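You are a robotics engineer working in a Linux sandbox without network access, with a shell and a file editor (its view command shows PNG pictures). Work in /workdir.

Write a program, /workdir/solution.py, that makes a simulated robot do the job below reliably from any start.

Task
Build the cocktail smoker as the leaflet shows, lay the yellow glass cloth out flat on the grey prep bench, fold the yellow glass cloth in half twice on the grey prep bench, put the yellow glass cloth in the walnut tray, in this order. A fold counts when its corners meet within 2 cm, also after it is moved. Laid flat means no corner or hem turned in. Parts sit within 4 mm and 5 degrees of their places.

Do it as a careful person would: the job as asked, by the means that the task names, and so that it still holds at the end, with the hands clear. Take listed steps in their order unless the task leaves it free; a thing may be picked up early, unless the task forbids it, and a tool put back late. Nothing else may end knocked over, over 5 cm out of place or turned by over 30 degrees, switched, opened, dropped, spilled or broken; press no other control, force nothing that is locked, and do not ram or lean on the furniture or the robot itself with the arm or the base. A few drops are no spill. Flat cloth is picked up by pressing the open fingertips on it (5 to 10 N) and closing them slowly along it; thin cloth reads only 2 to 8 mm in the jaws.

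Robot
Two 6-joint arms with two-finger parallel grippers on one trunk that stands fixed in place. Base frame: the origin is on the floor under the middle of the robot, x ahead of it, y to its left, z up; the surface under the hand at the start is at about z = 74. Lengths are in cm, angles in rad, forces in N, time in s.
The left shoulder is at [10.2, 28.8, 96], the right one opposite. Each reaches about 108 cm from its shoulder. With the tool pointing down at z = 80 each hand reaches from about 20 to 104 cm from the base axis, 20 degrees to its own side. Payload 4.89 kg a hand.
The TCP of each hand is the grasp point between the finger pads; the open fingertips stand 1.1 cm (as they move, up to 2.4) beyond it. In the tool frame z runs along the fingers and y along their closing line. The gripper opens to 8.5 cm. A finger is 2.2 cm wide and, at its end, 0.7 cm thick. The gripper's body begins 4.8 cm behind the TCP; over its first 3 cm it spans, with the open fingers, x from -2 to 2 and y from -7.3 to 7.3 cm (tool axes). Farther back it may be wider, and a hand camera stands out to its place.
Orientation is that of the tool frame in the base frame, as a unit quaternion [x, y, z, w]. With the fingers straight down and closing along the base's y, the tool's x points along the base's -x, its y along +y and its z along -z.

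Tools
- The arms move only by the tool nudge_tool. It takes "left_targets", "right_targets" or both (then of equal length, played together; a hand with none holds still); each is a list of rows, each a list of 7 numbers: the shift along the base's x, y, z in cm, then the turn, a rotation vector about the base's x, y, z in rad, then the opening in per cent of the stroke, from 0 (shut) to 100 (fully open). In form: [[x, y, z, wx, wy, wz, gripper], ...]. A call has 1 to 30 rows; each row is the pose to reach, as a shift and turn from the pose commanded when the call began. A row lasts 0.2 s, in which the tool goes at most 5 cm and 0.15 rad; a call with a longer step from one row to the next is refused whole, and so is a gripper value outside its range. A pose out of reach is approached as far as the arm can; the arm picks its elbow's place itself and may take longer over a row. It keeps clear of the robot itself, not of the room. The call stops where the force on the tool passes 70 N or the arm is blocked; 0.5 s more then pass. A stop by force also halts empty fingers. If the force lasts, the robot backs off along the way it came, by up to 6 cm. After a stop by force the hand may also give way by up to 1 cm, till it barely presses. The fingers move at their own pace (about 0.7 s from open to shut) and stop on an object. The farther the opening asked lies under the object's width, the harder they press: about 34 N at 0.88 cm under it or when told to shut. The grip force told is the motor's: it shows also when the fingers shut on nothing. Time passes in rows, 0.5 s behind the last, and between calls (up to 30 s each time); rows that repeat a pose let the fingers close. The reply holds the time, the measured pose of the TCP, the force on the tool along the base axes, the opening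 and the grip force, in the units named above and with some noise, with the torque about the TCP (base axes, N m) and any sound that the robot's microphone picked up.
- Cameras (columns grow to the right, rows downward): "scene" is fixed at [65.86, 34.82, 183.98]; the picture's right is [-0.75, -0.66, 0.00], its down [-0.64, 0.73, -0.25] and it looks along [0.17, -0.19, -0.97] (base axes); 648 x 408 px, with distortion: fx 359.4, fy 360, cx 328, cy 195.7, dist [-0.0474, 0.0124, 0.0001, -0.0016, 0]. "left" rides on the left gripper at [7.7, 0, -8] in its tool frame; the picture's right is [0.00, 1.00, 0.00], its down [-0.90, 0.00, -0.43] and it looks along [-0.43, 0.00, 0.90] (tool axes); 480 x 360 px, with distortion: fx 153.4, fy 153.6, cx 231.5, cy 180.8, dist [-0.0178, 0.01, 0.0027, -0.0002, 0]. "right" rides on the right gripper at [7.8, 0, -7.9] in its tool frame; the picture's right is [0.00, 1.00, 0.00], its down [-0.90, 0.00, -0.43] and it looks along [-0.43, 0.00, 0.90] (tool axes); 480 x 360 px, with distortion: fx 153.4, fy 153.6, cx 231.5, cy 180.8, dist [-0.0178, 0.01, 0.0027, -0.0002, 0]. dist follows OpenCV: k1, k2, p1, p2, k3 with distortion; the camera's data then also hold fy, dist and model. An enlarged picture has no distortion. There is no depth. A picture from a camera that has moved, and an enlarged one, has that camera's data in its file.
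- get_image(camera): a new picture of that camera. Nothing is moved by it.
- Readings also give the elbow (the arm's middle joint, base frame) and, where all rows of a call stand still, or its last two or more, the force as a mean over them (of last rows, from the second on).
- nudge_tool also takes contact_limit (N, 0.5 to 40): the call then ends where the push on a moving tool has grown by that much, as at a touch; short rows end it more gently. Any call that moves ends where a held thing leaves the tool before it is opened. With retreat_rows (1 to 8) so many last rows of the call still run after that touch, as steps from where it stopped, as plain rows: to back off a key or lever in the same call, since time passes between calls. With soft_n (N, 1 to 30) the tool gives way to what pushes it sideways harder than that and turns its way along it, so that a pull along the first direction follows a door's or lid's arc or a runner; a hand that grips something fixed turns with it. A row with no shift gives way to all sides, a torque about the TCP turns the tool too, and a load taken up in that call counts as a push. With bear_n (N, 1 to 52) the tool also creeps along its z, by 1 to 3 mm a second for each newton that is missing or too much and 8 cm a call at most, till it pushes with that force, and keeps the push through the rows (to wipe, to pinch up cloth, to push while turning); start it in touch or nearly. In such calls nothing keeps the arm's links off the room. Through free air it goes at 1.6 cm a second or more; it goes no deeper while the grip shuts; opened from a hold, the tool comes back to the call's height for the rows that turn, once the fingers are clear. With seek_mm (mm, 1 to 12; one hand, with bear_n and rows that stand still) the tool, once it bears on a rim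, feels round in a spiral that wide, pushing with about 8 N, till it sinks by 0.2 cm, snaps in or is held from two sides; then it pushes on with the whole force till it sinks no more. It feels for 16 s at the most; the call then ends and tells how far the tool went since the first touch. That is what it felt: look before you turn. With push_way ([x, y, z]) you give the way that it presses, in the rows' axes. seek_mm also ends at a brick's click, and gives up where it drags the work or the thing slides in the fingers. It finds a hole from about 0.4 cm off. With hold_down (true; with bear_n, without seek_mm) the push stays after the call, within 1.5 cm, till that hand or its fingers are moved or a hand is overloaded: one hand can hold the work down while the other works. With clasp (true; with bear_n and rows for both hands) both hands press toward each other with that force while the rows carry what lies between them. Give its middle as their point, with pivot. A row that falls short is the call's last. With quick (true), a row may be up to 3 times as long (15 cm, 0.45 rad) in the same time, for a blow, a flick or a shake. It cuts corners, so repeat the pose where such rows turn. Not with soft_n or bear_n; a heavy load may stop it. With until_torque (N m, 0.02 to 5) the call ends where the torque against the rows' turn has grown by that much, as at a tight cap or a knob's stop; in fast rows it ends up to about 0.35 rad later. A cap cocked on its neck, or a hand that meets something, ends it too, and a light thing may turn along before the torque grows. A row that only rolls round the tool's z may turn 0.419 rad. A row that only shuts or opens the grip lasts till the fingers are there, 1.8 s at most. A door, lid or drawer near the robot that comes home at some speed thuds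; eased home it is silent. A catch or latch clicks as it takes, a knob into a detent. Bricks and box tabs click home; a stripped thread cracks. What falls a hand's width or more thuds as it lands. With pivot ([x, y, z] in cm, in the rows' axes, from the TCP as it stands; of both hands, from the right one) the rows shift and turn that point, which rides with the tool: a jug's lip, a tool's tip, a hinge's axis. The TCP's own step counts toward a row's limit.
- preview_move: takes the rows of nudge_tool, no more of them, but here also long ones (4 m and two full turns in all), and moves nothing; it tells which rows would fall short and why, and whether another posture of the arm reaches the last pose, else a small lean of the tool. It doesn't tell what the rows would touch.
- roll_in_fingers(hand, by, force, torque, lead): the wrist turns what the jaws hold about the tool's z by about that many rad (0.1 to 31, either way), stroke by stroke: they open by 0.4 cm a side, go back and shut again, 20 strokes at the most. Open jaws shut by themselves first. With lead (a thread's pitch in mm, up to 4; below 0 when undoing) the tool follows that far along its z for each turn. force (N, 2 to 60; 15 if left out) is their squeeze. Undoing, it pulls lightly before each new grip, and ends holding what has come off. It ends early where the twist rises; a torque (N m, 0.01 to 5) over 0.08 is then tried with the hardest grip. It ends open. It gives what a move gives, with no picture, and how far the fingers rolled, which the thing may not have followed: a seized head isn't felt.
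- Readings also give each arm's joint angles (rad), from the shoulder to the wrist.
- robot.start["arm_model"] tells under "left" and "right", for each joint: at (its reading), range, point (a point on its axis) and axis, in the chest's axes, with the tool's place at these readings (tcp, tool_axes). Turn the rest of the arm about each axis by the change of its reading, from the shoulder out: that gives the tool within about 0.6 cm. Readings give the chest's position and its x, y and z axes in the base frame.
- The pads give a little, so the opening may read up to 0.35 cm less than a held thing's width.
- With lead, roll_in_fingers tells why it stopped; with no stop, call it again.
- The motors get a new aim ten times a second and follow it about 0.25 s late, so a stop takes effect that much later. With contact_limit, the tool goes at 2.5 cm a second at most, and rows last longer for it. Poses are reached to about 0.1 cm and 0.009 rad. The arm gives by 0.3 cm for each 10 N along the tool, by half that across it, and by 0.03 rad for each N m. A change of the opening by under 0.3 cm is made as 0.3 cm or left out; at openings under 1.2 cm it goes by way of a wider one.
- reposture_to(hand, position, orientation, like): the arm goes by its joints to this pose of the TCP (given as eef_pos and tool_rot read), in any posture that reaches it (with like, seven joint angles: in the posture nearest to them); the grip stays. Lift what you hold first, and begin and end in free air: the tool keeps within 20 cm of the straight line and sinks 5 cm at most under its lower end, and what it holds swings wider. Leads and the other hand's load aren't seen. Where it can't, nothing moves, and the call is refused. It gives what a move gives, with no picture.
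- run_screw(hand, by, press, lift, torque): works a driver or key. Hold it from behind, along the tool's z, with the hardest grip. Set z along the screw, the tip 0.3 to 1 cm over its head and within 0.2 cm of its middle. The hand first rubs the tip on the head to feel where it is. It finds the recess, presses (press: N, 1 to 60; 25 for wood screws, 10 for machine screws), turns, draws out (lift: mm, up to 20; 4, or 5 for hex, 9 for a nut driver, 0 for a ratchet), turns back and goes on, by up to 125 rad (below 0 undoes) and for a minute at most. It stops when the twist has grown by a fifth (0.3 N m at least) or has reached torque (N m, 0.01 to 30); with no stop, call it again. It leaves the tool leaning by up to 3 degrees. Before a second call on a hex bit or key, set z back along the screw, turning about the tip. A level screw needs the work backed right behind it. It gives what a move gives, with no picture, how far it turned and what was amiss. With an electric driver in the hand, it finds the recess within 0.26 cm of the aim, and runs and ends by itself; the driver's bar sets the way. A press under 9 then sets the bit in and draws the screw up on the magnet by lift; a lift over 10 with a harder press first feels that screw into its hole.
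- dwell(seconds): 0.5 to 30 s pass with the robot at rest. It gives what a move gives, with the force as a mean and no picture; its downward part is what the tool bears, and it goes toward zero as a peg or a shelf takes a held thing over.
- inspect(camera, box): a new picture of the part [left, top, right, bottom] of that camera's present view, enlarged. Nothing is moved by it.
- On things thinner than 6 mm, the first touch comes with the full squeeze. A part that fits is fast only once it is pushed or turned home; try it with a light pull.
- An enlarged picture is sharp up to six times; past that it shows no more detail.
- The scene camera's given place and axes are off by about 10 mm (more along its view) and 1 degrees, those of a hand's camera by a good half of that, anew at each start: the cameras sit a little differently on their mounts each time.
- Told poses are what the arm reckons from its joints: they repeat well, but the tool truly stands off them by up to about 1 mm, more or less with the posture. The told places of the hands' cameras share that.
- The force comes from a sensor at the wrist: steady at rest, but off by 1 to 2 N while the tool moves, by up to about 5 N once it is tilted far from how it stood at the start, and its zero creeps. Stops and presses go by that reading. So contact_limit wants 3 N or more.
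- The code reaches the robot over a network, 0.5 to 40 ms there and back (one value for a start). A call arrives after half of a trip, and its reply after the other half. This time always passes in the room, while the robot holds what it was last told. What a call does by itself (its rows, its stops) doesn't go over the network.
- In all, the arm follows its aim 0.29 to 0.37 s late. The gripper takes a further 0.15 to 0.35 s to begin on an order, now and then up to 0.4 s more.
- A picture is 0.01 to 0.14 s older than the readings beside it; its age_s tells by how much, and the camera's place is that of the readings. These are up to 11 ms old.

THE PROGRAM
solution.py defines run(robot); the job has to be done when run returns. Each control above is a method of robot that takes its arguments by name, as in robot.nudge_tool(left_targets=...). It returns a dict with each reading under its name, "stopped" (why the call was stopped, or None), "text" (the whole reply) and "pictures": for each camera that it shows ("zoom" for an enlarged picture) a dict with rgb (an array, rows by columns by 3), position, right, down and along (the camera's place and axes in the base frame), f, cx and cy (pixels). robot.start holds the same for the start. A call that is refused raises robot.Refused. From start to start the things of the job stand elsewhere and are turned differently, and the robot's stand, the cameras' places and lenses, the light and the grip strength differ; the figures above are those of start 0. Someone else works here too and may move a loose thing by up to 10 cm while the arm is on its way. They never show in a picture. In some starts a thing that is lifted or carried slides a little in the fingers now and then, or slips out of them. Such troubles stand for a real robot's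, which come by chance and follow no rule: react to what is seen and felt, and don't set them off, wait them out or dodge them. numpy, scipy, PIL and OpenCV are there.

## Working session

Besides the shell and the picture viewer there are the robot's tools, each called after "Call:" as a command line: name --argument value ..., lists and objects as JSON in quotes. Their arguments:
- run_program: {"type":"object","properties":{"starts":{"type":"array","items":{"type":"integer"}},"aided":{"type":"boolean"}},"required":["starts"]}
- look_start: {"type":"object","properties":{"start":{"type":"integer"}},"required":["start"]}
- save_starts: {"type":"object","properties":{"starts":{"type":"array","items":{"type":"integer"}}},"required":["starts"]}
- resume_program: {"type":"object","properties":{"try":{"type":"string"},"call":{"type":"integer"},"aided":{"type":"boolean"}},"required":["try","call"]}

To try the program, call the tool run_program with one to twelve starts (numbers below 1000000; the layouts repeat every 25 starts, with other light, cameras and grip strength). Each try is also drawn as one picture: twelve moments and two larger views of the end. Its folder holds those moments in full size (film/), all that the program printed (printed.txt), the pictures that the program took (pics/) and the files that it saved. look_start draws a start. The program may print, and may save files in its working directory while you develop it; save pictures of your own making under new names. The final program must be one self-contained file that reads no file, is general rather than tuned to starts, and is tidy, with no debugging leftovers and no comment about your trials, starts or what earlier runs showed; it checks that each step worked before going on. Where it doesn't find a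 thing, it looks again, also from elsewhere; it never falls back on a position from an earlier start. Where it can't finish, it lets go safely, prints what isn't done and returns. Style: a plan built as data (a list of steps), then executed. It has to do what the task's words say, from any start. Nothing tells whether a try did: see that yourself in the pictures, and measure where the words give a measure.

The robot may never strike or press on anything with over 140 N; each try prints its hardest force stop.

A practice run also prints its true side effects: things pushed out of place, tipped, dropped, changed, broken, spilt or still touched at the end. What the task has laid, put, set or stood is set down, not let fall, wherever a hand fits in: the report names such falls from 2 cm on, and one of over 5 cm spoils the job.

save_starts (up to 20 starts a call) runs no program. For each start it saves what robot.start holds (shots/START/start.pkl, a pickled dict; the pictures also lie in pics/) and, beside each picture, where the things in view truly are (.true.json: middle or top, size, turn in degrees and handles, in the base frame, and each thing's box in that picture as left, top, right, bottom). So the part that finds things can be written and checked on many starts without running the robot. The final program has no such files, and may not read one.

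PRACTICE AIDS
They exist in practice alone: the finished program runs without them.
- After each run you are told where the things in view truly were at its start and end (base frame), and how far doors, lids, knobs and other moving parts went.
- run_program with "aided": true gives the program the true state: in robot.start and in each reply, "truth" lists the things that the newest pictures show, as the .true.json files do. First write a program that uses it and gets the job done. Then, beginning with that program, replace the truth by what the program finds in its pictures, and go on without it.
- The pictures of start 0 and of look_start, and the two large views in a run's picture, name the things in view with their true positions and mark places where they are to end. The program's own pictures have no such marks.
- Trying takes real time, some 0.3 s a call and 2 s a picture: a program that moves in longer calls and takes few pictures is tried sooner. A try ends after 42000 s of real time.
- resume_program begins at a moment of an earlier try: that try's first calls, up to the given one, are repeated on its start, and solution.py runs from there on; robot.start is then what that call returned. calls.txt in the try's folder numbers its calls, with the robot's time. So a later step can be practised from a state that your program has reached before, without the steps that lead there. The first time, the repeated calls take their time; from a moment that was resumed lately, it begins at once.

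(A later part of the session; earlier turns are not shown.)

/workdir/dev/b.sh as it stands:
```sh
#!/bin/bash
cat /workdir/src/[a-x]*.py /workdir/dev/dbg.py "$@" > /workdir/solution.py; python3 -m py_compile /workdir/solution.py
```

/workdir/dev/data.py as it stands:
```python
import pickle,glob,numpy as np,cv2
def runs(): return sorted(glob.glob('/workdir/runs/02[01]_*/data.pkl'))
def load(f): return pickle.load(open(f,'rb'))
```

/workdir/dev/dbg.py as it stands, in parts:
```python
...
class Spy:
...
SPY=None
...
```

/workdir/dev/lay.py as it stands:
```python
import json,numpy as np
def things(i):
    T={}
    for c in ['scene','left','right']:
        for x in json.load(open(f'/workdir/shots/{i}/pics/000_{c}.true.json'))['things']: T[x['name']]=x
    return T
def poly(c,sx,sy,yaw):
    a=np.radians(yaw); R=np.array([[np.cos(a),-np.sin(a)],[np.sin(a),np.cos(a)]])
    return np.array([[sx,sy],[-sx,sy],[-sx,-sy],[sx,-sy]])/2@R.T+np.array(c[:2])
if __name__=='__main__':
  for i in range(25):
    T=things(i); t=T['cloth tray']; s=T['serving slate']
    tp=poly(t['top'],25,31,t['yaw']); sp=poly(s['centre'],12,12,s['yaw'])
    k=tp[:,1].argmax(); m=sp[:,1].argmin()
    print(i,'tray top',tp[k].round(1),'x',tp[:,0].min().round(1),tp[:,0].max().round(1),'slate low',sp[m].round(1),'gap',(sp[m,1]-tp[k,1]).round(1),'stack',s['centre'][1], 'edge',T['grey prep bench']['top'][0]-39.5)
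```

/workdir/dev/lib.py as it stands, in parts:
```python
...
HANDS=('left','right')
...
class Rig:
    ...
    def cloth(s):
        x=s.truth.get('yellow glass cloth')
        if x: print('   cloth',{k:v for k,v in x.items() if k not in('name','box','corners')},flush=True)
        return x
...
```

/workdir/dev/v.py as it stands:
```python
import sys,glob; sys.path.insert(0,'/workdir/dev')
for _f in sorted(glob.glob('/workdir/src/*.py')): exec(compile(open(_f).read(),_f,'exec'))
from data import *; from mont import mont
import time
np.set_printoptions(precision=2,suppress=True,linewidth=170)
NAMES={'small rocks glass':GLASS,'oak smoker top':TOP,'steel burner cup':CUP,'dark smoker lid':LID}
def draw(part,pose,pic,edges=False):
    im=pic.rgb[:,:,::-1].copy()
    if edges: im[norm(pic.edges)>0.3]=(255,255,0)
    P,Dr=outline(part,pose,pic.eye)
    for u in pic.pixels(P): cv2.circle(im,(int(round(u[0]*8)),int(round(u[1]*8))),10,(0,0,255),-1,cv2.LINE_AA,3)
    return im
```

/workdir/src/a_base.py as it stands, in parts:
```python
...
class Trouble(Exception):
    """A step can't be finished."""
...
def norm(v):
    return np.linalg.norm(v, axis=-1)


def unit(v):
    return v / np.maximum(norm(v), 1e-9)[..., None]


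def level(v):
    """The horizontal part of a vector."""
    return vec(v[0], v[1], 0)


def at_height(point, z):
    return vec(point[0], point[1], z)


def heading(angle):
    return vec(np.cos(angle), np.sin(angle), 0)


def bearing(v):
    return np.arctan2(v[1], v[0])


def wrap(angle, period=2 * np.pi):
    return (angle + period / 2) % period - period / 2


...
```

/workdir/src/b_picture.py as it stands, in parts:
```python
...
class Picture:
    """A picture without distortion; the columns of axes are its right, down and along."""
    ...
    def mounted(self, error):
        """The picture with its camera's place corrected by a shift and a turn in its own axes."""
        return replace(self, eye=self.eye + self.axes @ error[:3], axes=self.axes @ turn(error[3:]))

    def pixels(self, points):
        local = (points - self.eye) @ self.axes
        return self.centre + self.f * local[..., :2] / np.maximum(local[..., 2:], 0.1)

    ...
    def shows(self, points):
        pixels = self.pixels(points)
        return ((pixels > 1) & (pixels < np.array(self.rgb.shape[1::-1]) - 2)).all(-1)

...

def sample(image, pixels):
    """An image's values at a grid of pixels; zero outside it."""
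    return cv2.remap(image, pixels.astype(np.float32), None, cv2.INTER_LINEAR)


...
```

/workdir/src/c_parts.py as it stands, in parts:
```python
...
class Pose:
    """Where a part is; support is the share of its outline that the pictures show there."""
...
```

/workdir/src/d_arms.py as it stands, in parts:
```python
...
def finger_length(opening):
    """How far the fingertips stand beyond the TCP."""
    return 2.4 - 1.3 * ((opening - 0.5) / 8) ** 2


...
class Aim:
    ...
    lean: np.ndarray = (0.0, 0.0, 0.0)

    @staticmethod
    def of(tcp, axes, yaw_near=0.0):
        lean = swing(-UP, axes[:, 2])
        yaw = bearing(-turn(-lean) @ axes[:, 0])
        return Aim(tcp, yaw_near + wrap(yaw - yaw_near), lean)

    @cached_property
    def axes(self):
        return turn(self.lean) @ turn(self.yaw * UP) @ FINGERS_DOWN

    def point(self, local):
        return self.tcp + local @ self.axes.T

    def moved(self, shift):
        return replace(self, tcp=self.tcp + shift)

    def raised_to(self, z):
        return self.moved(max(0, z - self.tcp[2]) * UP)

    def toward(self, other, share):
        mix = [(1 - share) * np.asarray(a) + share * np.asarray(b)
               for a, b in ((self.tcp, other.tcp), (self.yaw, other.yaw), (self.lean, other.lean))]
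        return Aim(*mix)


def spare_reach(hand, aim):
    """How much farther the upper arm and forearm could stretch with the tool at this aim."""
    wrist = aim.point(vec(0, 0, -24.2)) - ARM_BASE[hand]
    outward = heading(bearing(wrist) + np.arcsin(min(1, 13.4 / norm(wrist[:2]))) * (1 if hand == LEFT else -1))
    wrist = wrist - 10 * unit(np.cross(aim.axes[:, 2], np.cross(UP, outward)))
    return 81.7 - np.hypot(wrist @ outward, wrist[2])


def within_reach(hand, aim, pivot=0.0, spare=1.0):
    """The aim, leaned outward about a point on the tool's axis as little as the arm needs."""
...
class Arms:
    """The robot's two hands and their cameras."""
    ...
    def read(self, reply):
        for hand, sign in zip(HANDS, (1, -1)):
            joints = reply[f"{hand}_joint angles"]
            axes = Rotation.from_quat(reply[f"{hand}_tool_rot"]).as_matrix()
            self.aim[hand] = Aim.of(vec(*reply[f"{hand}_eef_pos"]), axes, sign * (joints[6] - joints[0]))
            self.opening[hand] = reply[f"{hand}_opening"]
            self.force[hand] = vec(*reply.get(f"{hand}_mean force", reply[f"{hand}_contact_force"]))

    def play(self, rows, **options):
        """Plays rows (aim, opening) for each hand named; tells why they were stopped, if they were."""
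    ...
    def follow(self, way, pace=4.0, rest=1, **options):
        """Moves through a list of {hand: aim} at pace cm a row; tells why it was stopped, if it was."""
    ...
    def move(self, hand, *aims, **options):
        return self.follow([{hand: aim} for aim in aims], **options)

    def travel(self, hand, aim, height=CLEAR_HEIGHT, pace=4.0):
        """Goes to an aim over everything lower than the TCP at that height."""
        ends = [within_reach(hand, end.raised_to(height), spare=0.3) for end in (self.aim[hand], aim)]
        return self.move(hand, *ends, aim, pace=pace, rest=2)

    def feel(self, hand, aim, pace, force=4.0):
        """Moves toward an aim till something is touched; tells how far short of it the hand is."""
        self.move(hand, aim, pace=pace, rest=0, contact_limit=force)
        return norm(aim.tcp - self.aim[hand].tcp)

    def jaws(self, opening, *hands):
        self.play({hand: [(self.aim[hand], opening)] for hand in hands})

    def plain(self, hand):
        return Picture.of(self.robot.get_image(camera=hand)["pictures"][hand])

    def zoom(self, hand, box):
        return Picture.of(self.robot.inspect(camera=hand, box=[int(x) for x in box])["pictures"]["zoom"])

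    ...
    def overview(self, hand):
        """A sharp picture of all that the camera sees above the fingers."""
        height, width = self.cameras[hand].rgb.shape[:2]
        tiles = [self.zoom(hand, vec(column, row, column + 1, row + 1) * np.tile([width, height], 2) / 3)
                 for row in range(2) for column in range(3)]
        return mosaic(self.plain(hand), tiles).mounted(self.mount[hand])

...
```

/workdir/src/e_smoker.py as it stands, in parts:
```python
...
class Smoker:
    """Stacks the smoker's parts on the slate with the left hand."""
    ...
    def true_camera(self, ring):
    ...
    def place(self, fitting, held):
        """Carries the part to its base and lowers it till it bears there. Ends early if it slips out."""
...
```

```bash
cd /workdir; cat > dev/t8.py <<'E'
import cv2,numpy as np,glob
np.set_printoptions(precision=2,suppress=True,linewidth=170)
def sh(f):
    im=cv2.imread(f)[:,:,::-1]; L=np.log(cv2.GaussianBlur(im.astype(np.float32),(0,0),0.8)+4)
    return np.dstack([L.mean(2),L[...,0]-L[...,1],L[...,1]-L[...,2]])
fs=[f'runs/024_start{s}/pics/012_left.png' for s in (200,201,202,205,206,207,208,209,210,211,212,213)]+[f'shots/{s}/pics/000_right.png' for s in range(6)]+['runs/016_start0/pics/%d_zoom.png'%i for i in (146,147,149,152)]+['runs/006_start0/pics/046_zoom.png']
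for f in fs:
    S=sh(f).reshape(-1,3); m=S[:,2]>0.5; g=(abs(S[:,2])<0.15)&(S[:,0]>4.4)
    print(f[5:28],'bench',np.median(S[g],0),'cloth',np.percentile(S[m,2],[5,50,95]) if m.sum()>50 else '',np.median(S[m],0) if m.sum()>50 else '')
E
python3 dev/t8.py; python3 dev/lay.py | cut -c1-120 | sort -t'p' -k4 | awk '{print}' | head -25
```

```text
024_start200/pics/012_l bench [4.83 0.04 0.02] cloth [0.53 0.74 0.83] [4.67 0.19 0.74]
024_start201/pics/012_l bench [5.   0.01 0.03] cloth [0.54 0.76 0.83] [4.84 0.16 0.76]
024_start202/pics/012_l bench [ 4.94  0.04 -0.02] cloth [0.54 0.71 0.79] [4.76 0.19 0.71]
024_start205/pics/012_l bench [ 4.99 -0.   -0.  ] cloth [0.54 0.74 0.82] [4.82 0.15 0.74]
024_start206/pics/012_l bench [ 5.04 -0.    0.03] cloth [0.53 0.75 0.84] [4.9  0.14 0.75]
024_start207/pics/012_l bench [ 5.21  0.03 -0.  ] cloth [0.53 0.71 0.78] [5.14 0.17 0.71]
024_start208/pics/012_l bench [4.97 0.01 0.04] cloth [0.54 0.76 0.85] [4.74 0.16 0.76]
024_start209/pics/012_l bench [ 5.13  0.02 -0.01] cloth [0.53 0.66 0.76] [5.14 0.15 0.66]
024_start210/pics/012_l bench [5.01 0.02 0.03] cloth [0.54 0.77 0.85] [4.89 0.17 0.77]
024_start211/pics/012_l bench [5.16 0.03 0.02] cloth [0.54 0.74 0.82] [5.12 0.17 0.74]
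024_start212/pics/012_l bench [5.07 0.02 0.02] cloth [0.53 0.73 0.82] [4.93 0.17 0.73]
024_start213/pics/012_l bench [ 5.26 -0.03 -0.01] cloth [0.53 0.67 0.75] [5.2  0.11 0.67]
/0/pics/000_right.png bench [ 5.03  0.02 -0.02] cloth [0.53 0.69 0.85] [5.03 0.16 0.69]
/1/pics/000_right.png bench [ 4.85  0.04 -0.03] cloth [0.52 0.65 0.77] [4.88 0.17 0.65]
/2/pics/000_right.png bench [5.05 0.01 0.02] cloth [0.52 0.67 0.91] [4.98 0.15 0.67]
/3/pics/000_right.png bench [4.97 0.07 0.05] cloth [0.52 0.71 0.94] [5.02 0.2  0.71]
/4/pics/000_right.png bench [5.05 0.04 0.08] cloth [0.52 0.7  0.97] [5.12 0.14 0.7 ]
/5/pics/000_right.png bench [ 4.94 -0.01  0.02] cloth [0.53 0.7  0.87] [5.08 0.12 0.7 ]
016_start0/pics/146_zoo bench [ 4.64  0.03 -0.01] cloth [0.51 0.59 0.69] [4.72 0.17 0.59]
016_start0/pics/147_zoo bench [ 5.03 -0.01 -0.03] cloth [0.51 0.6  0.66] [4.81 0.13 0.6 ]
016_start0/pics/149_zoo bench [ 5.01  0.02 -0.01] cloth [0.5  0.52 0.58] [3.67 0.42 0.52]
016_start0/pics/152_zoo bench [ 4.7   0.02 -0.01] cloth [0.51 0.66 0.79] [4.68 0.17 0.66]
006_start0/pics/046_zoo bench [ 4.87 -0.01 -0.04] cloth [0.55 0.63 0.7 ] [4.7  0.14 0.63]
0 tray top [ 90.1 -23. ] x 59.2 91.8 slate low [70.4 23.7] gap 46.7 stack 31.7 edge 57.3
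1 tray top [89.3 -4.1] x 58.8 93.6 slate low [70.9 37.1] gap 41.2 stack 44.3 edge 57.3
10 tray top [64.  -5.9] x 61.0 94.8 slate low [61.6 46.9] gap 52.8 stack 53.3 edge 57.3
11 tray top [92.2 -4.6] x 61.2 93.0 slate low [68.7 46.5] gap 51.1 stack 54.8 edge 57.3
12 tray top [ 91.1 -22.8] x 60.2 93.2 slate low [69.1 21.4] gap 44.2 stack 29.5 edge 57.3
13 tray top [90.7 -8.9] x 60.0 94.6 slate low [64.  36.9] gap 45.8 stack 44.1 edge 57.3
14 tray top [ 89.5 -11.9] x 58.7 92.5 slate low [65.2 27.6] gap 39.5 stack 35.7 edge 57.3
15 tray top [ 61.7 -16.6] x 60.9 92.7 slate low [64.4 23.6] gap 40.2 stack 31.6 edge 57.3
16 tray top [91.4 -5.5] x 60.4 91.4 slate low [63.1 48.6] gap 54.1 stack 55.5 edge 57.3
17 tray top [ 64.4 -21.2] x 58.8 94.6 slate low [70.3 29.7] gap 51.0 stack 36.7 edge 57.3
18 tray top [ 62.  -16.3] x 61.6 93.0 slate low [61.3 34.3] gap 50.6 stack 40.6 edge 57.3
19 tray top [ 61.7 -18.8] x 58.7 92.5 slate low [64.1 16.7] gap 35.5 stack 24.9 edge 57.3
2 tray top [ 94.8 -18.3] x 63.8 94.8 slate low [68.8 29.9] gap 48.2 stack 37.2 edge 57.3
20 tray top [ 93.5 -26.5] x 62.5 93.5 slate low [70.8 30.2] gap 56.7 stack 37.0 edge 57.3
21 tray top [ 64. -20.] x 63.6 95.0 slate low [66.8 22.4] gap 42.4 stack 30.9 edge 57.3
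22 tray top [ 62.4 -16.3] x 62.0 93.4 slate low [61.3 23.5] gap 39.9 stack 30.8 edge 57.3
23 tray top [ 59.8 -21.6] x 58.5 90.7 slate low [60.8 23.3] gap 44.9 stack 30.3 edge 57.3
24 tray top [ 90.5 -10.1] x 59.6 91.8 slate low [63.5 35. ] gap 45.1 stack 41.9 edge 57.3
3 tray top [ 93.  -24.1] x 62.0 93.8 slate low [70.7 20.6] gap 44.7 stack 27.3 edge 57.3
4 tray top [ 91.  -14.1] x 60.3 94.5 slate low [63.6 22.1] gap 36.2 stack 30.4 edge 57.3
5 tray top [ 59.7 -17.3] x 58.4 90.6 slate low [70.9 38.5] gap 55.8 stack 45.9 edge 57.3
6 tray top [ 91.3 -21. ] x 60.4 93.0 slate low [68.4 21.6] gap 42.6 stack 29.4 edge 57.3
7 tray top [61.2 -2.4] x 58.6 92.0 slate low [72.3 38.4] gap 40.8 stack 44.5 edge 57.3
8 tray top [ 64.1 -15.7] x 61.1 94.9 slate low [63.2 27.8] gap 43.5 stack 35.5 edge 57.3
9 tray top [95.3 -7.6] x 64.3 95.7 slate low [69.7 34.6] gap 42.2 stack 42.8 edge 62.3
```

```bash
cd /workdir; python3 - <<'E'
p='src/b_picture.py'; s=open(p).read()
a=s.index('    @cached_property\n    def tints'); b=s.index('def sample(')
s=s[:a]+'''    @cached_property
    def shades(self):
        """Lightness, red over green and green over blue, as logarithms."""
        log = np.log(cv2.GaussianBlur(self.rgb.astype(np.float32), (0, 0), 0.8) + 4)
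        return np.dstack([log.mean(2), log[..., 0] - log[..., 1], log[..., 1] - log[..., 2]])

    @cached_property
    def tints(self):
        """The shades against the grey of the bench, for a picture that shows mostly bench."""
        return self.shades - np.median(self.shades[::4, ::4], axis=(0, 1))


'''+s[b:]
open(p,'w').write(s)
p='src/d_arms.py'; s=open(p).read()
s=s.replace('''    """How much farther the upper arm and forearm could stretch with the tool at this aim."""''','''    """How much farther the arm could stretch, or its wrist sink toward the bench, with the tool at this aim."""''')
s=s.replace('''    return 81.7 - np.hypot(wrist @ outward, wrist[2])''','''    return min(81.7 - np.hypot(wrist @ outward, wrist[2]), ARM_BASE[hand][2] + wrist[2] - (BENCH + 10))''')
s=s.replace('''    def plain(self, hand):''','''    def press(self, aims, force, openings):
        """Bears down with the fingertips while the hands follow {hand: aims} and the jaws those openings."""
        return self.play({hand: list(zip(way, openings)) for hand, way in aims.items()},
                         bear_n=force, push_way=[0, 0, -1])

    def plain(self, hand):''')
open(p,'w').write(s)
E
cat > src/f_view.py <<'E'


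# ---------------------------------------------------------------- seeing the cloth and the tray

CLOTH = vec(40.0, 27.5)
TRAY = vec(31.0, 25.0, 2.6)
QUADRANTS = np.array([(1, 1), (-1, 1), (-1, -1), (1, -1)])


@dataclass(frozen=True)
class Box:
    """A rectangle on the bench; its long side, size[0], runs along its bearing."""
    middle: np.ndarray
    bearing: float
    size: np.ndarray

    @property
    def axes(self):
        return np.array([heading(self.bearing), heading(self.bearing + np.pi / 2)])

    @property
    def corners(self):
        return self.middle + QUADRANTS * self.size[:2] / 2 @ self.axes


@dataclass(frozen=True)
class Corner:
    """A corner of an outline, the bearing into the cloth there, and how unlike a hemmed corner it is."""
    point: np.ndarray
    inward: float
    flaw: float


@dataclass(frozen=True)
class Outline:
    """The cloth's outline from above, as evenly spaced points in anticlockwise order."""
    rim: np.ndarray
    SPACING = 0.1

    @staticmethod
    def through(points):
        points = ndimage.gaussian_filter1d(points, 1.0, axis=0, mode="wrap")
        points = np.vstack([points, points[:1]])
        run = np.concatenate([[0], np.cumsum(norm(np.diff(points, axis=0)))])
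        steps = np.arange(0, run[-1], Outline.SPACING)
        outline = Outline(np.column_stack([np.interp(steps, run, values) for values in points.T]))
        return outline if outline.area > 0 else Outline(outline.rim[::-1])

    @cached_property
    def area(self):
        return np.cross(self.rim, np.roll(self.rim, -1, 0))[:, 2].sum() / 2

    @cached_property
    def box(self):
        """The smallest rectangle round the outline."""
        (x, y), size, degrees = cv2.minAreaRect(self.rim[:, :2].astype(np.float32))
        angle = np.radians(degrees + 90 * (size[0] < size[1]))
        return Box(vec(x, y, BENCH), wrap(angle, np.pi), vec(max(size), min(size)))

    @cached_property
    def tips(self):
        """The outline's points that reach farthest into the corners of its box."""
        return self.rim[(self.rim @ (QUADRANTS @ self.box.axes).T).argmax(0)]

    @cached_property
    def corners(self):
        """Places where two straight edges meet at about a right angle, the most telling first."""
        near, middle, far = ([np.roll(self.rim, sign * int(run / self.SPACING), 0) for sign in (1, -1)]
                             for run in (0.6, 2.0, 3.8))
        sides = [unit(b - a) for a, b in zip(near, far)]
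        angle = np.arctan2(np.cross(sides[1], sides[0])[:, 2], (sides[0] * sides[1]).sum(1))
        crooked = sum(norm(np.cross(side, point - start))
                      for side, start, between in zip(sides, near, middle) for point in (self.rim, between))
        flaws = np.abs(angle - np.pi / 2) + 1.2 * crooked
        best = np.flatnonzero((flaws == ndimage.minimum_filter1d(flaws, 40, mode="wrap")) & (flaws < 1.6))
        return sorted((Corner(self.rim[i], bearing(sides[0][i] + sides[1][i]), flaws[i]) for i in best),
                      key=lambda corner: corner.flaw)


class TopView:
    """A picture redrawn as a map of one level over the bench."""
    CELL = 0.15
    X, Y = np.arange(48, 112, CELL), np.arange(-70, 70, CELL)

    def __init__(self, picture, z=BENCH + 0.2):
        self.grid = np.dstack([*np.meshgrid(self.X, self.Y, indexing="ij"), np.full((len(self.X), len(self.Y)), z)])
        self.seen = picture.shows(self.grid)
        self.light, self.red, self.yellow = np.moveaxis(sample(picture.shades, picture.pixels(self.grid)), 2, 0)
        self.cloth = (self.yellow - self.red > 0.28) & self.seen

    def outline(self):
        """The outline of the largest yellow patch, if there is one of some size."""
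        mask = cv2.morphologyEx(self.cloth.astype(np.uint8), cv2.MORPH_OPEN, np.ones((2, 2), np.uint8), anchor=(0, 0))
        contours = cv2.findContours(self.cloth.astype(np.uint8), cv2.RETR_EXTERNAL, cv2.CHAIN_APPROX_NONE)[0]
        columns, rows = max(contours, key=cv2.contourArea, default=np.zeros((1, 1, 2), int))[:, 0].T
        outline = Outline.through(at_height(self.grid[0, 0], BENCH) + self.CELL * np.column_stack([rows, columns, 0 * rows]))
        return outline if len(rows) > 200 and outline.area > 60 else None

    def free_strip(self, y):
        """The bench's near edge, and the span of y round that one in which nothing but the cloth lies."""
        coloured = (self.red - np.median(self.red[self.seen]) > 0.07) & self.seen
        taken = ndimage.binary_opening(coloured & ~ndimage.binary_dilation(self.cloth, iterations=8), iterations=2)
        band = np.abs(self.Y - y) < 12
        floor = taken[:, band].sum(1) > 0.5 * self.seen[:, band].sum(1)
        edge = self.X[floor & (self.X < 70)].max(initial=55)
        blocked = self.Y[taken[(self.X > edge + 3) & (self.X < edge + CLOTH[0] + 3)].sum(0) > 6]
        return edge, blocked[blocked < y].max(initial=y - 25), blocked[blocked > y].min(initial=y + 25)

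    def tray(self, edge):
        """The tray's box, if a walnut patch of its size shows beyond the bench's near edge."""
        step = 2
        walnut = (self.red > 0.15) & (self.red < 0.75) & (self.yellow > 0.25 * self.red) & (self.yellow < self.red + 0.1)
        walnut = (walnut & self.seen & (self.X > edge + 0.5)[:, None])[::step, ::step].astype(np.float32)
        offsets = np.dstack([*np.mgrid[-80:81, -80:81], np.zeros((161, 161))]) * step * self.CELL
        fits = []
        for angle in np.radians(np.arange(-90, 90, 3)):
            outside = (np.abs(offsets @ Box(0, angle, TRAY).axes.T) - TRAY[:2] / 2).max(2)
            on, off = outside < 0, (outside > 0) & (outside < 2)
            response = cv2.filter2D(walnut, -1, on / on.sum() - off / off.sum(), borderType=cv2.BORDER_CONSTANT)
            fits.append((response.max(), angle, self.grid[::step, ::step].reshape(-1, 3)[response.argmax()]))
        likeness, angle, middle = max(fits, key=lambda entry: entry[0])
        return Box(at_height(middle, BENCH), angle, TRAY) if likeness > 0.55 else None
E
sed -i '/mask = cv2.morphologyEx/d' src/f_view.py
cat > dev/t9.py <<'E'
exec(open('/workdir/dev/v.py').read())
import json
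def load(f):
    j=json.load(open(f[:-4]+'.json')); j['rgb']=cv2.imread(f)[:,:,::-1]; return Picture.of(j)
if __name__=='__main__':
  from lay import things
  ims=[]
  for s in range(0,25):
    p=load(f'/workdir/shots/{s}/pics/000_right.png'); T=things(s)
    v=TopView(p); o=v.outline(); t=TopView(p,76).tray(57.3+5*(s==9)); tt=T['cloth tray']
    print(s,p.eye,'tray',(t.middle[:2]-tt['top'][:2],round(np.degrees(t.bearing)-tt['yaw']-90)) if t else None, o and round(o.area), o and [(c.point[:2].round(1).tolist(),round(c.flaw,2)) for c in o.corners][:3], np.round(v.free_strip(T['yellow glass cloth']['centre'][1]),1))
E
python3 dev/t9.py
```

```text
0 [ 57.71 -11.82 108.9 ] tray (array([-1.1,  0.2]), -1) 307 [([69.5, -5.5], np.float64(0.72)), ([75.3, -9.4], np.float64(0.87)), ([78.4, 9.3], np.float64(0.94))] [ 55.9 -23.3  23. ]
1 [ 47.31 -10.6  116.52] tray None 228 [([71.1, 5.0], np.float64(0.58)), ([77.2, 1.2], np.float64(0.99)), ([76.3, 17.8], np.float64(1.15))] [56.5  8.6  8.8]
2 [ 50.34 -13.62 110.47] tray (array([-0.7, -0.2]), 0) 230 [([70.5, 5.2], np.float64(0.77)), ([76.6, 1.3], np.float64(0.9)), ([75.8, 18.9], np.float64(1.14))] [56.1  8.5  8.9]
3 [ 45.73 -16.91 116.24] tray (array([-0.8, -0.8]), 1) 246 [([70.3, -6.0], np.float64(0.87)), ([92.5, 4.1], np.float64(0.91)), ([76.3, -9.9], np.float64(0.98))] [ 55.8 -25.1   3.2]
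4 [ 52.38  -9.65 115.45] tray (array([-0.6,  0. ]), 1) 384 [([70.3, -5.5], np.float64(0.79)), ([76.0, -9.5], np.float64(0.81)), ([93.2, 7.1], np.float64(0.85))] [ 55.9 -14.5  10.4]
5 [ 47.86  -7.16 116.2 ] tray (array([0.2, 0.8]), 0) 323 [([93.6, 16.8], np.float64(0.64)), ([70.8, 5.6], np.float64(0.74)), ([77.0, 1.7], np.float64(0.91))] [ 56.4 -16.3  33.7]
6 [ 51.63 -15.67 107.57] tray None 262 [([70.2, -5.3], np.float64(0.63)), ([76.3, -9.1], np.float64(0.92)), ([93.9, 6.5], np.float64(1.12))] [ 55.9 -21.4  23.7]
7 [ 47.92  -7.15 112.09] tray (array([-1.2,  1.1]), 3) 206 [([70.5, 10.7], np.float64(0.77)), ([76.6, 6.9], np.float64(1.02)), ([76.2, 24.1], np.float64(1.28))] [56.4 13.6 13.7]
8 [ 47.2  -11.33 106.53] tray (array([-0.9, -0.4]), 1) 126 [([84.1, 2.2], np.float64(0.82)), ([75.6, -5.3], np.float64(1.15)), ([93.4, 5.7], np.float64(1.34))] [ 55.6 -17.    5.8]
9 [ 48.31  -2.34 110.1 ] tray (array([-1.1,  0.5]), -1) 265 [([74.4, 10.0], np.float64(0.72)), ([74.6, 13.9], np.float64(0.9)), ([80.6, 6.0], np.float64(0.98))] [60.1 -7.6 37.1]
10 [ 48.31  -1.98 111.05] tray None 231 [([70.3, 9.4], np.float64(0.61)), ([76.5, 5.5], np.float64(0.97)), ([92.9, 18.8], np.float64(1.01))] [56.2 -6.7 35.5]
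11 [ 39.71   2.35 115.94] tray None 251 [([70.8, 14.4], np.float64(0.64)), ([76.9, 10.5], np.float64(1.01)), ([70.7, 21.2], np.float64(1.04))] [56.2 -5.2 24.8]
12 [ 52.22 -10.65 113.87] tray (array([ 0.7, -0.4]), 1) 330 [([92.4, 4.8], np.float64(0.72)), ([70.9, -6.3], np.float64(0.78)), ([76.7, -10.1], np.float64(0.93))] [ 57.  -23.8  22.9]
13 [ 47.76  -7.77 116.84] tray (array([-0.8, -0.4]), 0) 210 [([69.5, 9.5], np.float64(0.72)), ([75.5, 5.7], np.float64(0.96)), ([74.3, 22.5], np.float64(1.28))] [55.2 -9.5 17. ]
14 [ 48.16  -4.57 115.24] tray (array([-2.7, -0.9]), -88) 343 [([71.6, 4.4], np.float64(0.65)), ([95.0, 16.5], np.float64(0.82)), ([77.7, 0.5], np.float64(0.93))] [ 57.3 -12.7  16.7]
15 [ 46.67 -13.56 108.1 ] tray (array([-1.8,  0.7]), -1) 186 [([93.0, 11.6], np.float64(0.92)), ([75.3, -3.7], np.float64(1.04)), ([93.7, 5.2], np.float64(1.33))] [ 55.2 -16.3   3.8]
16 [ 48.33  -2.08 107.59] tray (array([16.8, 69.8]), -3) 147 [([71.3, 15.1], np.float64(0.95)), ([77.1, 27.9], np.float64(1.16)), ([72.6, 23.5], np.float64(1.25))] [57.  18.7 18.8]
17 [ 51.83 -17.16 111.38] tray (array([-3.2,  0.5]), 91) 293 [([70.8, -5.3], np.float64(0.68)), ([77.2, -9.3], np.float64(0.99)), ([80.4, 10.0], np.float64(1.14))] [ 56.4 -22.4   3.8]
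18 [ 47.49  -9.79 116.66] tray (array([-0.8,  0.5]), 1) 246 [([69.9, 5.3], np.float64(0.76)), ([75.9, 1.4], np.float64(0.9)), ([75.1, 18.5], np.float64(1.24))] [ 55.8 -16.   33.1]
19 [ 47.57  -9.56 108.25] tray (array([-0.9,  0.3]), -2) 405 [([95.8, 7.8], np.float64(0.69)), ([70.4, -5.2], np.float64(0.75)), ([76.6, -9.2], np.float64(1.0))] [ 55.8 -19.   21.2]
20 [ 45.85 -17.35 108.7 ] tray (array([-0.3,  0.2]), 0) 203 [([70.5, -6.0], np.float64(0.81)), ([76.5, -9.8], np.float64(1.12)), ([93.9, 2.3], np.float64(1.28))] [ 56.7 -26.3  23.5]
21 [ 47.19 -11.38 109.13] tray None 354 [([95.4, 7.4], np.float64(0.73)), ([70.6, -5.1], np.float64(0.77)), ([76.7, -9.1], np.float64(0.96))] [ 56.1 -20.    7.1]
22 [ 47.08 -12.06 107.22] tray (array([ 0.6, -0.1]), -2) 390 [([98.0, 9.2], np.float64(0.71)), ([71.3, -5.1], np.float64(0.9)), ([92.5, 10.7], np.float64(1.19))] [ 56.4 -16.3  23.6]
23 [ 57.29  -7.65 109.11] tray (array([-0.2,  0. ]), 0) 304 [([70.4, -1.0], np.float64(0.72)), ([76.1, -4.9], np.float64(0.84)), ([86.0, 13.4], np.float64(1.14))] [ 56.8 -21.3  26.5]
24 [ 48.01  -6.14 110.92] tray (array([-0.7, -0.1]), 0) 230 [([70.2, 4.6], np.float64(0.65)), ([93.3, 14.9], np.float64(0.87)), ([76.2, 0.7], np.float64(0.97))] [ 55.9 -10.7  33.2]
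```

```bash
cd /workdir; python3 - <<'E'
p='src/f_view.py'; s=open(p).read()
s=s.replace('''        coloured = (self.red - np.median(self.red[self.seen]) > 0.07) & self.seen
        taken = ndimage.binary_opening(coloured & ~ndimage.binary_dilation(self.cloth, iterations=8), iterations=2)
''','''        red, yellow = (shade - np.median(shade[self.seen & ~self.cloth]) for shade in (self.red, self.yellow))
        wooden = (red > 0.07) & (yellow < 2.5 * red) & self.seen
        taken = ndimage.binary_opening(wooden & ~ndimage.binary_dilation(self.cloth, iterations=12), iterations=2)
''')
open(p,'w').write(s)
E
cat > src/g_cloth.py <<'E'


# ---------------------------------------------------------------- handling the cloth

TIP = finger_length(0.5)
SIDE = {LEFT: 1, RIGHT: -1}
PARKED = {LEFT: Aim(vec(62, 42, 104)), RIGHT: Aim(vec(58, -36, 104))}


def touching(hand, tip, yaw, lean=(0.0, 0.0, 0.0)):
    """The aim that has the shut fingertips at tip."""
    aim = Aim(tip, yaw, lean)
    return within_reach(hand, aim.moved(-TIP * aim.axes[:, 2]), TIP, spare=1.2)


def reaches(hand, tip, yaw=0.0, most_lean=0.75):
    try:
        return norm(touching(hand, tip, yaw).lean) <= most_lean
    except Trouble:
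        return False


@dataclass(frozen=True)
class Bar:
    """The line between the fingertips of both hands, with its bearing from the right hand to the left.
    Each hand is twisted against that bearing; roll leans both about the line, splay leans their wrists apart."""
    middle: np.ndarray
    bearing: float
    length: float
    twist: dict
    roll: float = 0.0
    splay: float = 0.0

    def tip(self, hand):
        return self.middle + SIDE[hand] * self.length / 2 * heading(self.bearing)

    @property
    def aims(self):
        return {hand: touching(hand, self.tip(hand), self.bearing + self.twist[hand],
                               self.roll * heading(self.bearing) + SIDE[hand] * self.splay * heading(self.bearing + np.pi / 2))
                for hand in HANDS}

    def moved(self, shift):
        return replace(self, middle=self.middle + shift)

    def drawn_in(self):
        """The bar, brought as much nearer to the robot as the hands need."""
        for shift in np.arange(0, 20, 0.5):
            bar = self.moved(vec(-shift, 0, 0))
            if all(reaches(hand, bar.tip(hand)) for hand in HANDS):
                break
        return bar

    def toward(self, other, steps):
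        """The bars on the way to another."""
        mix = lambda a, b, share: (1 - share) * a + share * b
        return [Bar(*(mix(getattr(self, k), getattr(other, k), share) for k in ("middle", "bearing", "length")),
                    {hand: mix(self.twist[hand], other.twist[hand], share) for hand in HANDS},
                    mix(self.roll, other.roll, share), mix(self.splay, other.splay, share))
                for share in np.arange(1, steps + 1) / steps]


@dataclass(frozen=True)
class Fold:
    """A fold of a piece of that size: both hands pinch its middle line, with that opening and so far inside
    its edges, lift it till both halves hang, turn it to a bearing and lay it down with that roll."""
    size: tuple
    opening: float
    insets: dict
    twist: dict
    bearing: float
    roll: float
    bias: float = 0.0
    force: float = 7.0
    tension: float = 0.2


class Cloth:
    """Lays the cloth flat, folds it and puts it away."""

    def __init__(self, arms):
        self.arms = arms
        self.place = None
        self.outline = None

    # Seeing

    def park(self, hand):
        self.arms.travel(hand, PARKED[hand])

    def view_from(self, hand, x, y):
        """What the hand's camera sees from high above a place."""
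        self.arms.travel(hand, within_reach(hand, Aim(vec(x, y, BENCH + 30))))
        return TopView(self.arms.zoom(hand, (70, 0, 400, 250)).mounted(self.arms.mount[hand]))

    def choose_place(self, slate):
        """Finds where there is room for the flat cloth, between the tray and the smoker."""
        self.park(RIGHT)
        y = self.look().box.middle[1]
        edge, low, high = TopView(self.arms.overview(LEFT)).free_strip(y)
        high = min(high, slate[1] - SLATE_RADIUS) if slate[1] > y else high
        spare = max(0, (high - low - CLOTH[1]) / 2 - 3.5)
        self.edge = edge
        self.place = Box(vec(edge + CLOTH[0] / 2 + 2.5, np.clip(10, *((low + high) / 2 + spare * vec(-1, 1))), BENCH), 0, CLOTH)
        trace("place", edge, low, high, self.place.middle)

    def look(self):
        """The cloth's outline, seen from above where it was last and else from elsewhere."""
        last = self.outline.box.middle[1] if self.outline else 8
        for y in (np.clip(last, 2, 30), 25, 45):
            outline = self.view_from(LEFT, self.place.middle[0] - 3 if self.place else 78, y).outline()
            if outline:
                self.outline = outline
                show(outline)
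                return outline
        raise Trouble("the cloth wasn't found")

    # Gripping

    def hover(self, aims, opening):
        """Brings the hands, one after the other, over places on the bench."""
        for hand, aim in aims.items():
            self.arms.grip[hand] = opening
            self.arms.travel(hand, within_reach(hand, aim.moved(6 * UP), TIP, spare=0.3))

    def pinch(self, aims, opening, force=7.0):
        """Presses the open fingertips on the cloth and shuts them along it; tells whether all hands hold it."""
        arms = self.arms
        self.hover(aims, opening)
        arms.follow([{hand: aim.moved((height + 1.1 * np.sin(norm(aim.lean))) * UP) for hand, aim in aims.items()}
                     for height in (1.5, 0.2)], pace=2.5)
        openings = [opening, *np.arange(opening, 1.2, -1.1), 1.2, 0]
        arms.press({hand: [arms.aim[hand]] * len(openings) for hand in aims}, force, openings)
        trace("pinched", [arms.opening[hand] for hand in aims])
        return self.holds(*aims)

    def holds(self, *hands):
        return all(self.arms.opening[hand] > 0.1 for hand in hands)

    def let_go(self, *hands, opening=2.5):
        arms = self.arms
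        arms.jaws(opening, *hands)
        arms.follow([{hand: within_reach(hand, arms.aim[hand].moved(-3 * arms.aim[hand].axes[:, 2] + height * UP), TIP, 0.3)
                      for hand in hands} for height in (1, 8)], pace=2)
        for hand in sorted(hands, reverse=True):
            arms.move(hand, within_reach(hand, arms.aim[hand].raised_to(CLEAR_HEIGHT), TIP, 0.3))

    def carry(self, bars, pace=2.0, **options):
        return self.arms.follow([bar.aims for bar in bars], pace=pace, **options)

    def lay(self, bar, hang, roll=0.0):
        """Lays down what hangs so far from a bar: the bar ends on the bench where it is given,
        coming from its right, so that the cloth trails behind it."""
        ahead = heading(bar.bearing + np.pi / 2)
        way = [replace(bar, roll=roll * share).moved(-behind * hang * ahead + (height * hang + 0.8) * UP).drawn_in()
               for behind, height, share in ((1.2, 1.15, 1), (1.15, 0.95, 1), (0.95, 0.78, 1), (0.6, 0.5, 1), (0.25, 0.2, 1), (0, 0, 1))]
        return way

    # Laying flat

    def take_corner(self, hand, corner):
        """Pinches a corner along its diagonal; gives the hand's twist against that diagonal, or None."""
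        yaw = wrap(corner.inward + np.pi / 2, np.pi)
        aim = touching(hand, at_height(corner.point + 2.2 * heading(corner.inward), BENCH), yaw)
        return wrap(yaw - corner.inward) if self.pinch({hand: aim}, 3.9) else None

    def graspable(self, hand, corners):
        return [c for c in corners if reaches(hand, c.point + 2.2 * heading(c.inward), most_lean=0.05)]

    def spread(self):
        """Takes two corners, stretches the edge between them and lays the cloth down from it."""
        arms, y = self.arms, self.outline.box.middle[1]
        corners = self.graspable(RIGHT, self.outline.corners)
        self.park(LEFT)
        first = self.take_corner(RIGHT, corners[0])
        if first is None:
            return self.let_go(RIGHT)
        x = self.edge + 15
        arms.move(RIGHT, arms.aim[RIGHT].moved(8 * UP), Aim(vec(x, y - 13, BENCH + 33)),
                  within_reach(RIGHT, Aim(vec(x + 7, y - 24, BENCH + 18), 0, vec(0.3, 0, 0))), pace=3)
        held = arms.aim[RIGHT].tcp
        self.outline = self.view_from(LEFT, x + 3, y + 8).outline()
        show(self.outline)
        corners = [c for c in self.graspable(LEFT, self.outline.corners) if c.point[1] > held[1] + 13]
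        second = self.take_corner(LEFT, min(corners, key=lambda c: c.flaw + 0.02 * (c.point[0] - self.edge)))
        if second is None:
            self.let_go(LEFT)
            arms.move(RIGHT, touching(RIGHT, self.place.middle + 2 * UP, 0))
            return self.let_go(RIGHT)
        arms.move(LEFT, arms.aim[LEFT].moved(8 * UP))
        bar = Bar(vec(x, y, BENCH + 30), np.pi / 2, 20, {LEFT: -np.pi / 2, RIGHT: -np.pi / 2}, splay=0.3)
        self.carry([bar], pace=3)
        self.carry([replace(bar, length=46)], pace=0.35, contact_limit=3.5)
        tips = [arms.aim[hand].point(TIP * UP) for hand in HANDS]
        bar = replace(bar, length=norm(tips[0] - tips[1]) - 1.5)
        trace("stretched", bar.length, arms.force[LEFT], arms.force[RIGHT], first, second)
        self.carry([bar], rest=3)
        trace("eased", arms.force[LEFT], arms.force[RIGHT])
        hang = CLOTH[1] - 2.5
        twist = {RIGHT: wrap(first - np.pi / 4), LEFT: wrap(second - 3 * np.pi / 4)}
        trace("twist", twist)
        twist = {hand: wrap(t, np.pi) * TWIST for hand, t in twist.items()}
        end = Bar(self.place.middle + vec(0, CLOTH[1] / 2 - 1.5, 0), 0, bar.length, twist)
        way = self.lay(end, hang)
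        self.carry(bar.toward(way[0], 10), pace=2.5)
        self.carry(way[1:], pace=1.5)
        trace("laid")
        self.let_go(*HANDS, opening=3.5)

    def slide(self, point, shift):
        """Drags the cloth by a shut fingertip."""
        arms = self.arms
        ends = [at_height(point, BENCH), at_height(point + shift, BENCH)]
        hand = min(HANDS, key=lambda hand: max(norm(end - ARM_BASE[hand]) for end in ends))
        self.park(LEFT if hand == RIGHT else RIGHT)
        aims = [touching(hand, end, 0) for end in ends]
        lean = max((aim.lean for aim in aims), key=norm)
        aim = touching(hand, ends[0], 0, lean)
        self.hover({hand: aim}, 0)
        arms.move(hand, aim.moved(1.5 * UP))
        arms.feel(hand, aim.moved(-UP), 0.5, 3)
        way = [arms.aim[hand].moved(share * shift) for share in np.linspace(0, 1, 3 + int(norm(shift) / 0.8))]
        arms.press({hand: way}, 3, [0] * len(way))
        arms.move(hand, within_reach(hand, arms.aim[hand].moved(6 * UP), TIP, 0.3))
        self.park(RIGHT)

    def lay_flat(self):
        for _ in range(10):
            self.park(RIGHT)
            outline = self.look()
            if outline.area < 0.7 * CLOTH.prod():
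                self.spread()
                continue
            box = outline.box
            middle = np.clip(box.middle, self.place.middle - vec(1, 2, 0), self.place.middle + vec(2, 2, 0))
            goal = Box(middle, np.clip(box.bearing, -0.04, 0.04), CLOTH)
            outward = unit(QUADRANTS @ goal.axes)
            lacks = ((goal.corners - outline.tips) * outward).sum(1)
            trace("lacks", lacks)
            if lacks.max() < 1.0 and outline.area > 0.975 * CLOTH.prod():
                return
            i = lacks.argmax()
            self.slide(outline.tips[i] - 1.6 * outward[i], level(goal.corners[i] - outline.tips[i]) + 0.8 * outward[i])
        raise Trouble("the cloth doesn't lie flat")

    # Folding

    def fold(self, fold):
        arms, tips = self.arms, self.outline.tips
        ends = [(tips[0] + tips[1]) / 2, (tips[2] + tips[3]) / 2]
        left, right = sorted(ends, key=lambda end: -end[1])
        across = unit(level(left - right))
        left, right = left - fold.insets[LEFT] * across, right + fold.insets[RIGHT] * across
        bar = Bar(at_height((left + right) / 2, BENCH), bearing(across), norm(left - right), fold.twist)
        bar = bar.moved(-fold.bias * heading(bar.bearing + np.pi / 2))
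        if not self.pinch(bar.aims, fold.opening, fold.force):
            return self.let_go(*HANDS)
        hang = (fold.size[0] - fold.opening) / 2
        bar = replace(bar, length=bar.length + fold.tension)
        lifted = bar.moved((hang + 5) * UP)
        self.carry([bar.moved(3 * UP), lifted])
        trace("lifted")
        middle = self.place.middle
        middle = vec(self.edge + 17, middle[1] + 6, BENCH) if fold.bearing == 0 else vec(self.edge + 9, middle[1] - 3, BENCH)
        way = self.lay(replace(bar, middle=middle, bearing=fold.bearing), hang, -fold.roll)
        way[0] = way[0].moved((lifted.middle[2] - way[0].middle[2]) * UP)
        self.carry(lifted.toward(way[0], 8))
        trace("turned")
        self.carry(way[1:], pace=1.5)
        trace("laid")
        self.let_go(*HANDS, opening=2.0)
        self.park(RIGHT)
        self.look()
E
cat >> dev/dbg.py <<'E'
import os
START=int(os.getcwd().split('start')[-1]); NPIC=[0]
def corners_true():
    c=SPY.truth['yellow glass cloth']; return np.array(c['own_corners']),c['lies_open']
def gaps():
    C,_=corners_true(); return [round(float(norm(C[i]-C[j])),1) for i,j in ((0,1),(2,3),(0,3),(1,2),(0,2),(1,3))]
def trace(tag,*a):
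    if tag in('pinched','lifted','turned','laid','eased','packet'):
        SPY.get_image(camera='scene'); C,o=corners_true(); a=(*a,C.tolist(),o)
    log(tag,*[np.round(x,2) if isinstance(x,(float,np.ndarray)) else x for x in a])
def show(o):
    C,op=corners_true()
    if o is None: return log('no outline')
    log(f'look area {o.area:.0f} box {o.box.middle[:2]} {o.box.bearing:.2f} {o.box.size}',[(c.point[:2].round(1).tolist(),round(float(c.flaw),2)) for c in o.corners[:5]],'TRUE',C.tolist(),op,gaps())
E
cat > dev/r2.py <<'E'

TWIST=1
def run(robot):
    global SPY
    robot=SPY=Spy(robot)
    arms=Arms(robot); smoker=Smoker(arms); cloth=Cloth(arms)
    try:
        arms.travel(RIGHT,PARKED[RIGHT])
        robot.get_image(camera='scene'); slate=vec(*SPY.truth['serving slate']['centre'])
        smoker.true_camera(Pose(at_height(slate,75.4),UP))
        cloth.choose_place(slate)
        cloth.lay_flat(); log('FLAT')
        cloth.fold(Fold((40,27.5),4.7,{LEFT:1.4,RIGHT:1.4},{LEFT:0,RIGHT:0},0,0)); log('FOLD1',gaps()); a=gaps()[:2]
        cloth.fold(Fold((27.5,20),5.3,{LEFT:1.8,RIGHT:2.2},{LEFT:-np.pi,RIGHT:0},np.pi/2,0.75)); log('FOLD2',gaps())
        print(a,gaps())
    except Exception as e: print('TROUBLE',repr(e)); log(traceback.format_exc())
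    print('sim',SPY.time,'real',round(time.time()-SPY.t0))
E
dev/b.sh dev/r2.py
```

```text
(no output)
```

Call:
run_program --starts '[0,19,9]' --aided true

```text
start 0: the program ran to its end; ended at 587 s after 236 calls; force stops 0; side effects: none; picture: runs/027_start0/film.png
truly, at the start (base frame, cm): serving slate middle [67.6, 31.7, 75.1], turned -116.0 degrees; small rocks glass middle [90.2, 48.8, 77.8], turned -44.0 degrees; oak smoker top middle [93.7, 28.8, 77.0], turned -179.0 degrees; steel burner cup middle [84.3, 37.9, 76.2], turned -179.0 degrees; dark smoker lid middle [83.4, 31.5, 75.9], turned 87.0 degrees; yellow glass cloth middle [81.9, -1.3, 76.0], its own corners [[84.1, -10.0, 74.1], [72.7, -2.2, 74.4], [70.1, -5.6, 74.4], [95.0, 2.1, 74.1]], 34% lying open; grey prep bench top [96.8, 2.3, 74.0], turned -90.0 degrees; cloth tray top [75.5, -36.6, 74.6], turned -86.0 degrees; walnut tray middle [75.5, -36.6, 75.3], turned -86.0 degrees; smoker board middle [89.4, 33.5, 74.4], turned -89.0 degrees
truly, at the end (base frame, cm): serving slate middle [67.6, 31.7, 75.1], turned -116.0 degrees; small rocks glass middle [90.2, 48.8, 77.8], turned -44.0 degrees; oak smoker top middle [93.7, 28.8, 77.0], turned -179.0 degrees; steel burner cup middle [84.3, 37.9, 76.2], turned -179.0 degrees; dark smoker lid middle [83.4, 31.5, 75.9], turned 87.0 degrees; yellow glass cloth middle [83.1, 11.6, 74.2], its own corners [[64.9, 22.9, 74.1], [97.3, 23.2, 74.1], [103.6, 1.4, 75.7], [66.3, -2.3, 74.1]], 87% lying open; grey prep bench top [96.8, 2.3, 74.0], turned -90.0 degrees; cloth tray top [75.5, -36.6, 74.6], turned -86.0 degrees; smoker board middle [89.4, 33.5, 74.4], turned -89.0 degrees; smoker leaflet middle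 [122.8, 24.7, 87.3], turned -94.0 degrees; walnut tray middle [75.5, -36.6, 75.3], turned -86.0 degrees; small white bowl middle [65.3, -62.2, 75.4], turned 180.0 degrees
TROUBLE Trouble("the cloth doesn't lie flat")
sim 586.8 real 1995

start 19: the program ran to its end; ended at 678 s after 272 calls; force stops 0; side effects: none; picture: runs/027_start19/film.png
truly, at the start (base frame, cm): serving slate middle [66.2, 24.9, 75.1], turned -59.0 degrees; small rocks glass middle [95.0, 42.2, 78.6], turned 177.0 degrees; oak smoker top middle [90.9, 28.7, 77.0], turned -71.0 degrees; steel burner cup middle [83.5, 42.4, 76.2], turned -28.0 degrees; dark smoker lid middle [79.8, 26.6, 75.9], turned -90.0 degrees; yellow glass cloth middle [81.9, -1.3, 76.0], its own corners [[84.1, -10.0, 74.1], [72.7, -2.2, 74.4], [70.1, -5.6, 74.4], [95.0, 2.1, 74.1]], 34% lying open; grey prep bench top [96.8, 2.3, 74.0], turned -90.0 degrees; cloth tray top [75.6, -33.1, 74.6], turned -97.0 degrees; smoker board middle [86.1, 35.0, 74.4], turned -91.0 degrees; walnut tray middle [75.6, -33.1, 75.3], turned -97.0 degrees
truly, at the end (base frame, cm): serving slate middle [66.2, 24.9, 75.1], turned -59.0 degrees; small rocks glass middle [95.0, 42.2, 78.6], turned 177.0 degrees; oak smoker top middle [90.9, 28.7, 77.0], turned -71.0 degrees; steel burner cup middle [83.5, 42.4, 76.2], turned -28.0 degrees; dark smoker lid middle [79.8, 26.6, 75.9], turned -90.0 degrees; yellow glass cloth middle [86.5, 6.2, 74.4], its own corners [[95.0, 16.8, 78.1], [67.7, 12.5, 76.0], [71.6, -11.5, 74.1], [107.0, 0.8, 76.1]], 79% lying open; grey prep bench top [96.8, 2.3, 74.0], turned -90.0 degrees; cloth tray top [75.6, -33.1, 74.6], turned -97.0 degrees; smoker board middle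 [86.1, 35.0, 74.4], turned -91.0 degrees; smoker leaflet middle [114.6, 39.7, 87.3], turned -85.0 degrees; walnut tray middle [75.6, -33.1, 75.3], turned -97.0 degrees; small white bowl middle [65.3, -62.2, 75.4], turned 180.0 degrees
TROUBLE Trouble("the cloth doesn't lie flat")
sim 677.9 real 2405

start 9: the program ran to its end; ended at 201 s after 85 calls; force stops 0; side effects: none; picture: runs/027_start9/film.png
truly, at the start (base frame, cm): serving slate middle [71.8, 42.8, 75.1], turned -59.0 degrees; small rocks glass middle [94.7, 63.1, 77.8], turned -27.0 degrees; oak smoker top middle [95.9, 38.7, 76.6], turned 148.0 degrees; steel burner cup middle [86.5, 59.1, 76.2], turned 89.0 degrees; dark smoker lid middle [85.5, 39.4, 75.7], turned -90.0 degrees; yellow glass cloth middle [86.9, 13.8, 76.0], its own corners [[89.1, 5.0, 74.1], [77.7, 12.9, 74.4], [75.1, 9.4, 74.4], [100.0, 17.2, 74.1]], 34% lying open; grey prep bench top [101.8, 17.3, 74.0], turned -90.0 degrees; cloth tray top [80.0, -20.4, 74.6], turned -89.0 degrees; walnut tray middle [80.0, -20.4, 75.3], turned -89.0 degrees
truly, at the end (base frame, cm): serving slate middle [71.8, 42.8, 75.1], turned -59.0 degrees; small rocks glass middle [94.7, 63.1, 77.8], turned -27.0 degrees; oak smoker top middle [95.9, 38.7, 76.6], turned 148.0 degrees; steel burner cup middle [86.5, 59.1, 76.2], turned 89.0 degrees; dark smoker lid middle [85.5, 39.4, 75.7], turned -90.0 degrees; yellow glass cloth middle [104.4, 6.7, 74.6], its own corners [[100.0, -3.6, 74.1], [107.9, 13.0, 74.1], [101.2, -1.0, 74.1], [101.0, -7.8, 74.1]], 40% lying open; grey prep bench top [101.8, 17.3, 74.0], turned -90.0 degrees; cloth tray top [80.0, -20.4, 74.6], turned -89.0 degrees; small white bowl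 middle [70.3, -47.2, 75.4], turned 180.0 degrees; walnut tray middle [80.0, -20.4, 75.3], turned -89.0 degrees; cedar block middle [83.3, -54.2, 78.9], turned -90.0 degrees; smoker board middle [91.8, 49.8, 74.4], turned -90.0 degrees
TROUBLE IndexError('list index out of range')
sim 200.6 real 634
```

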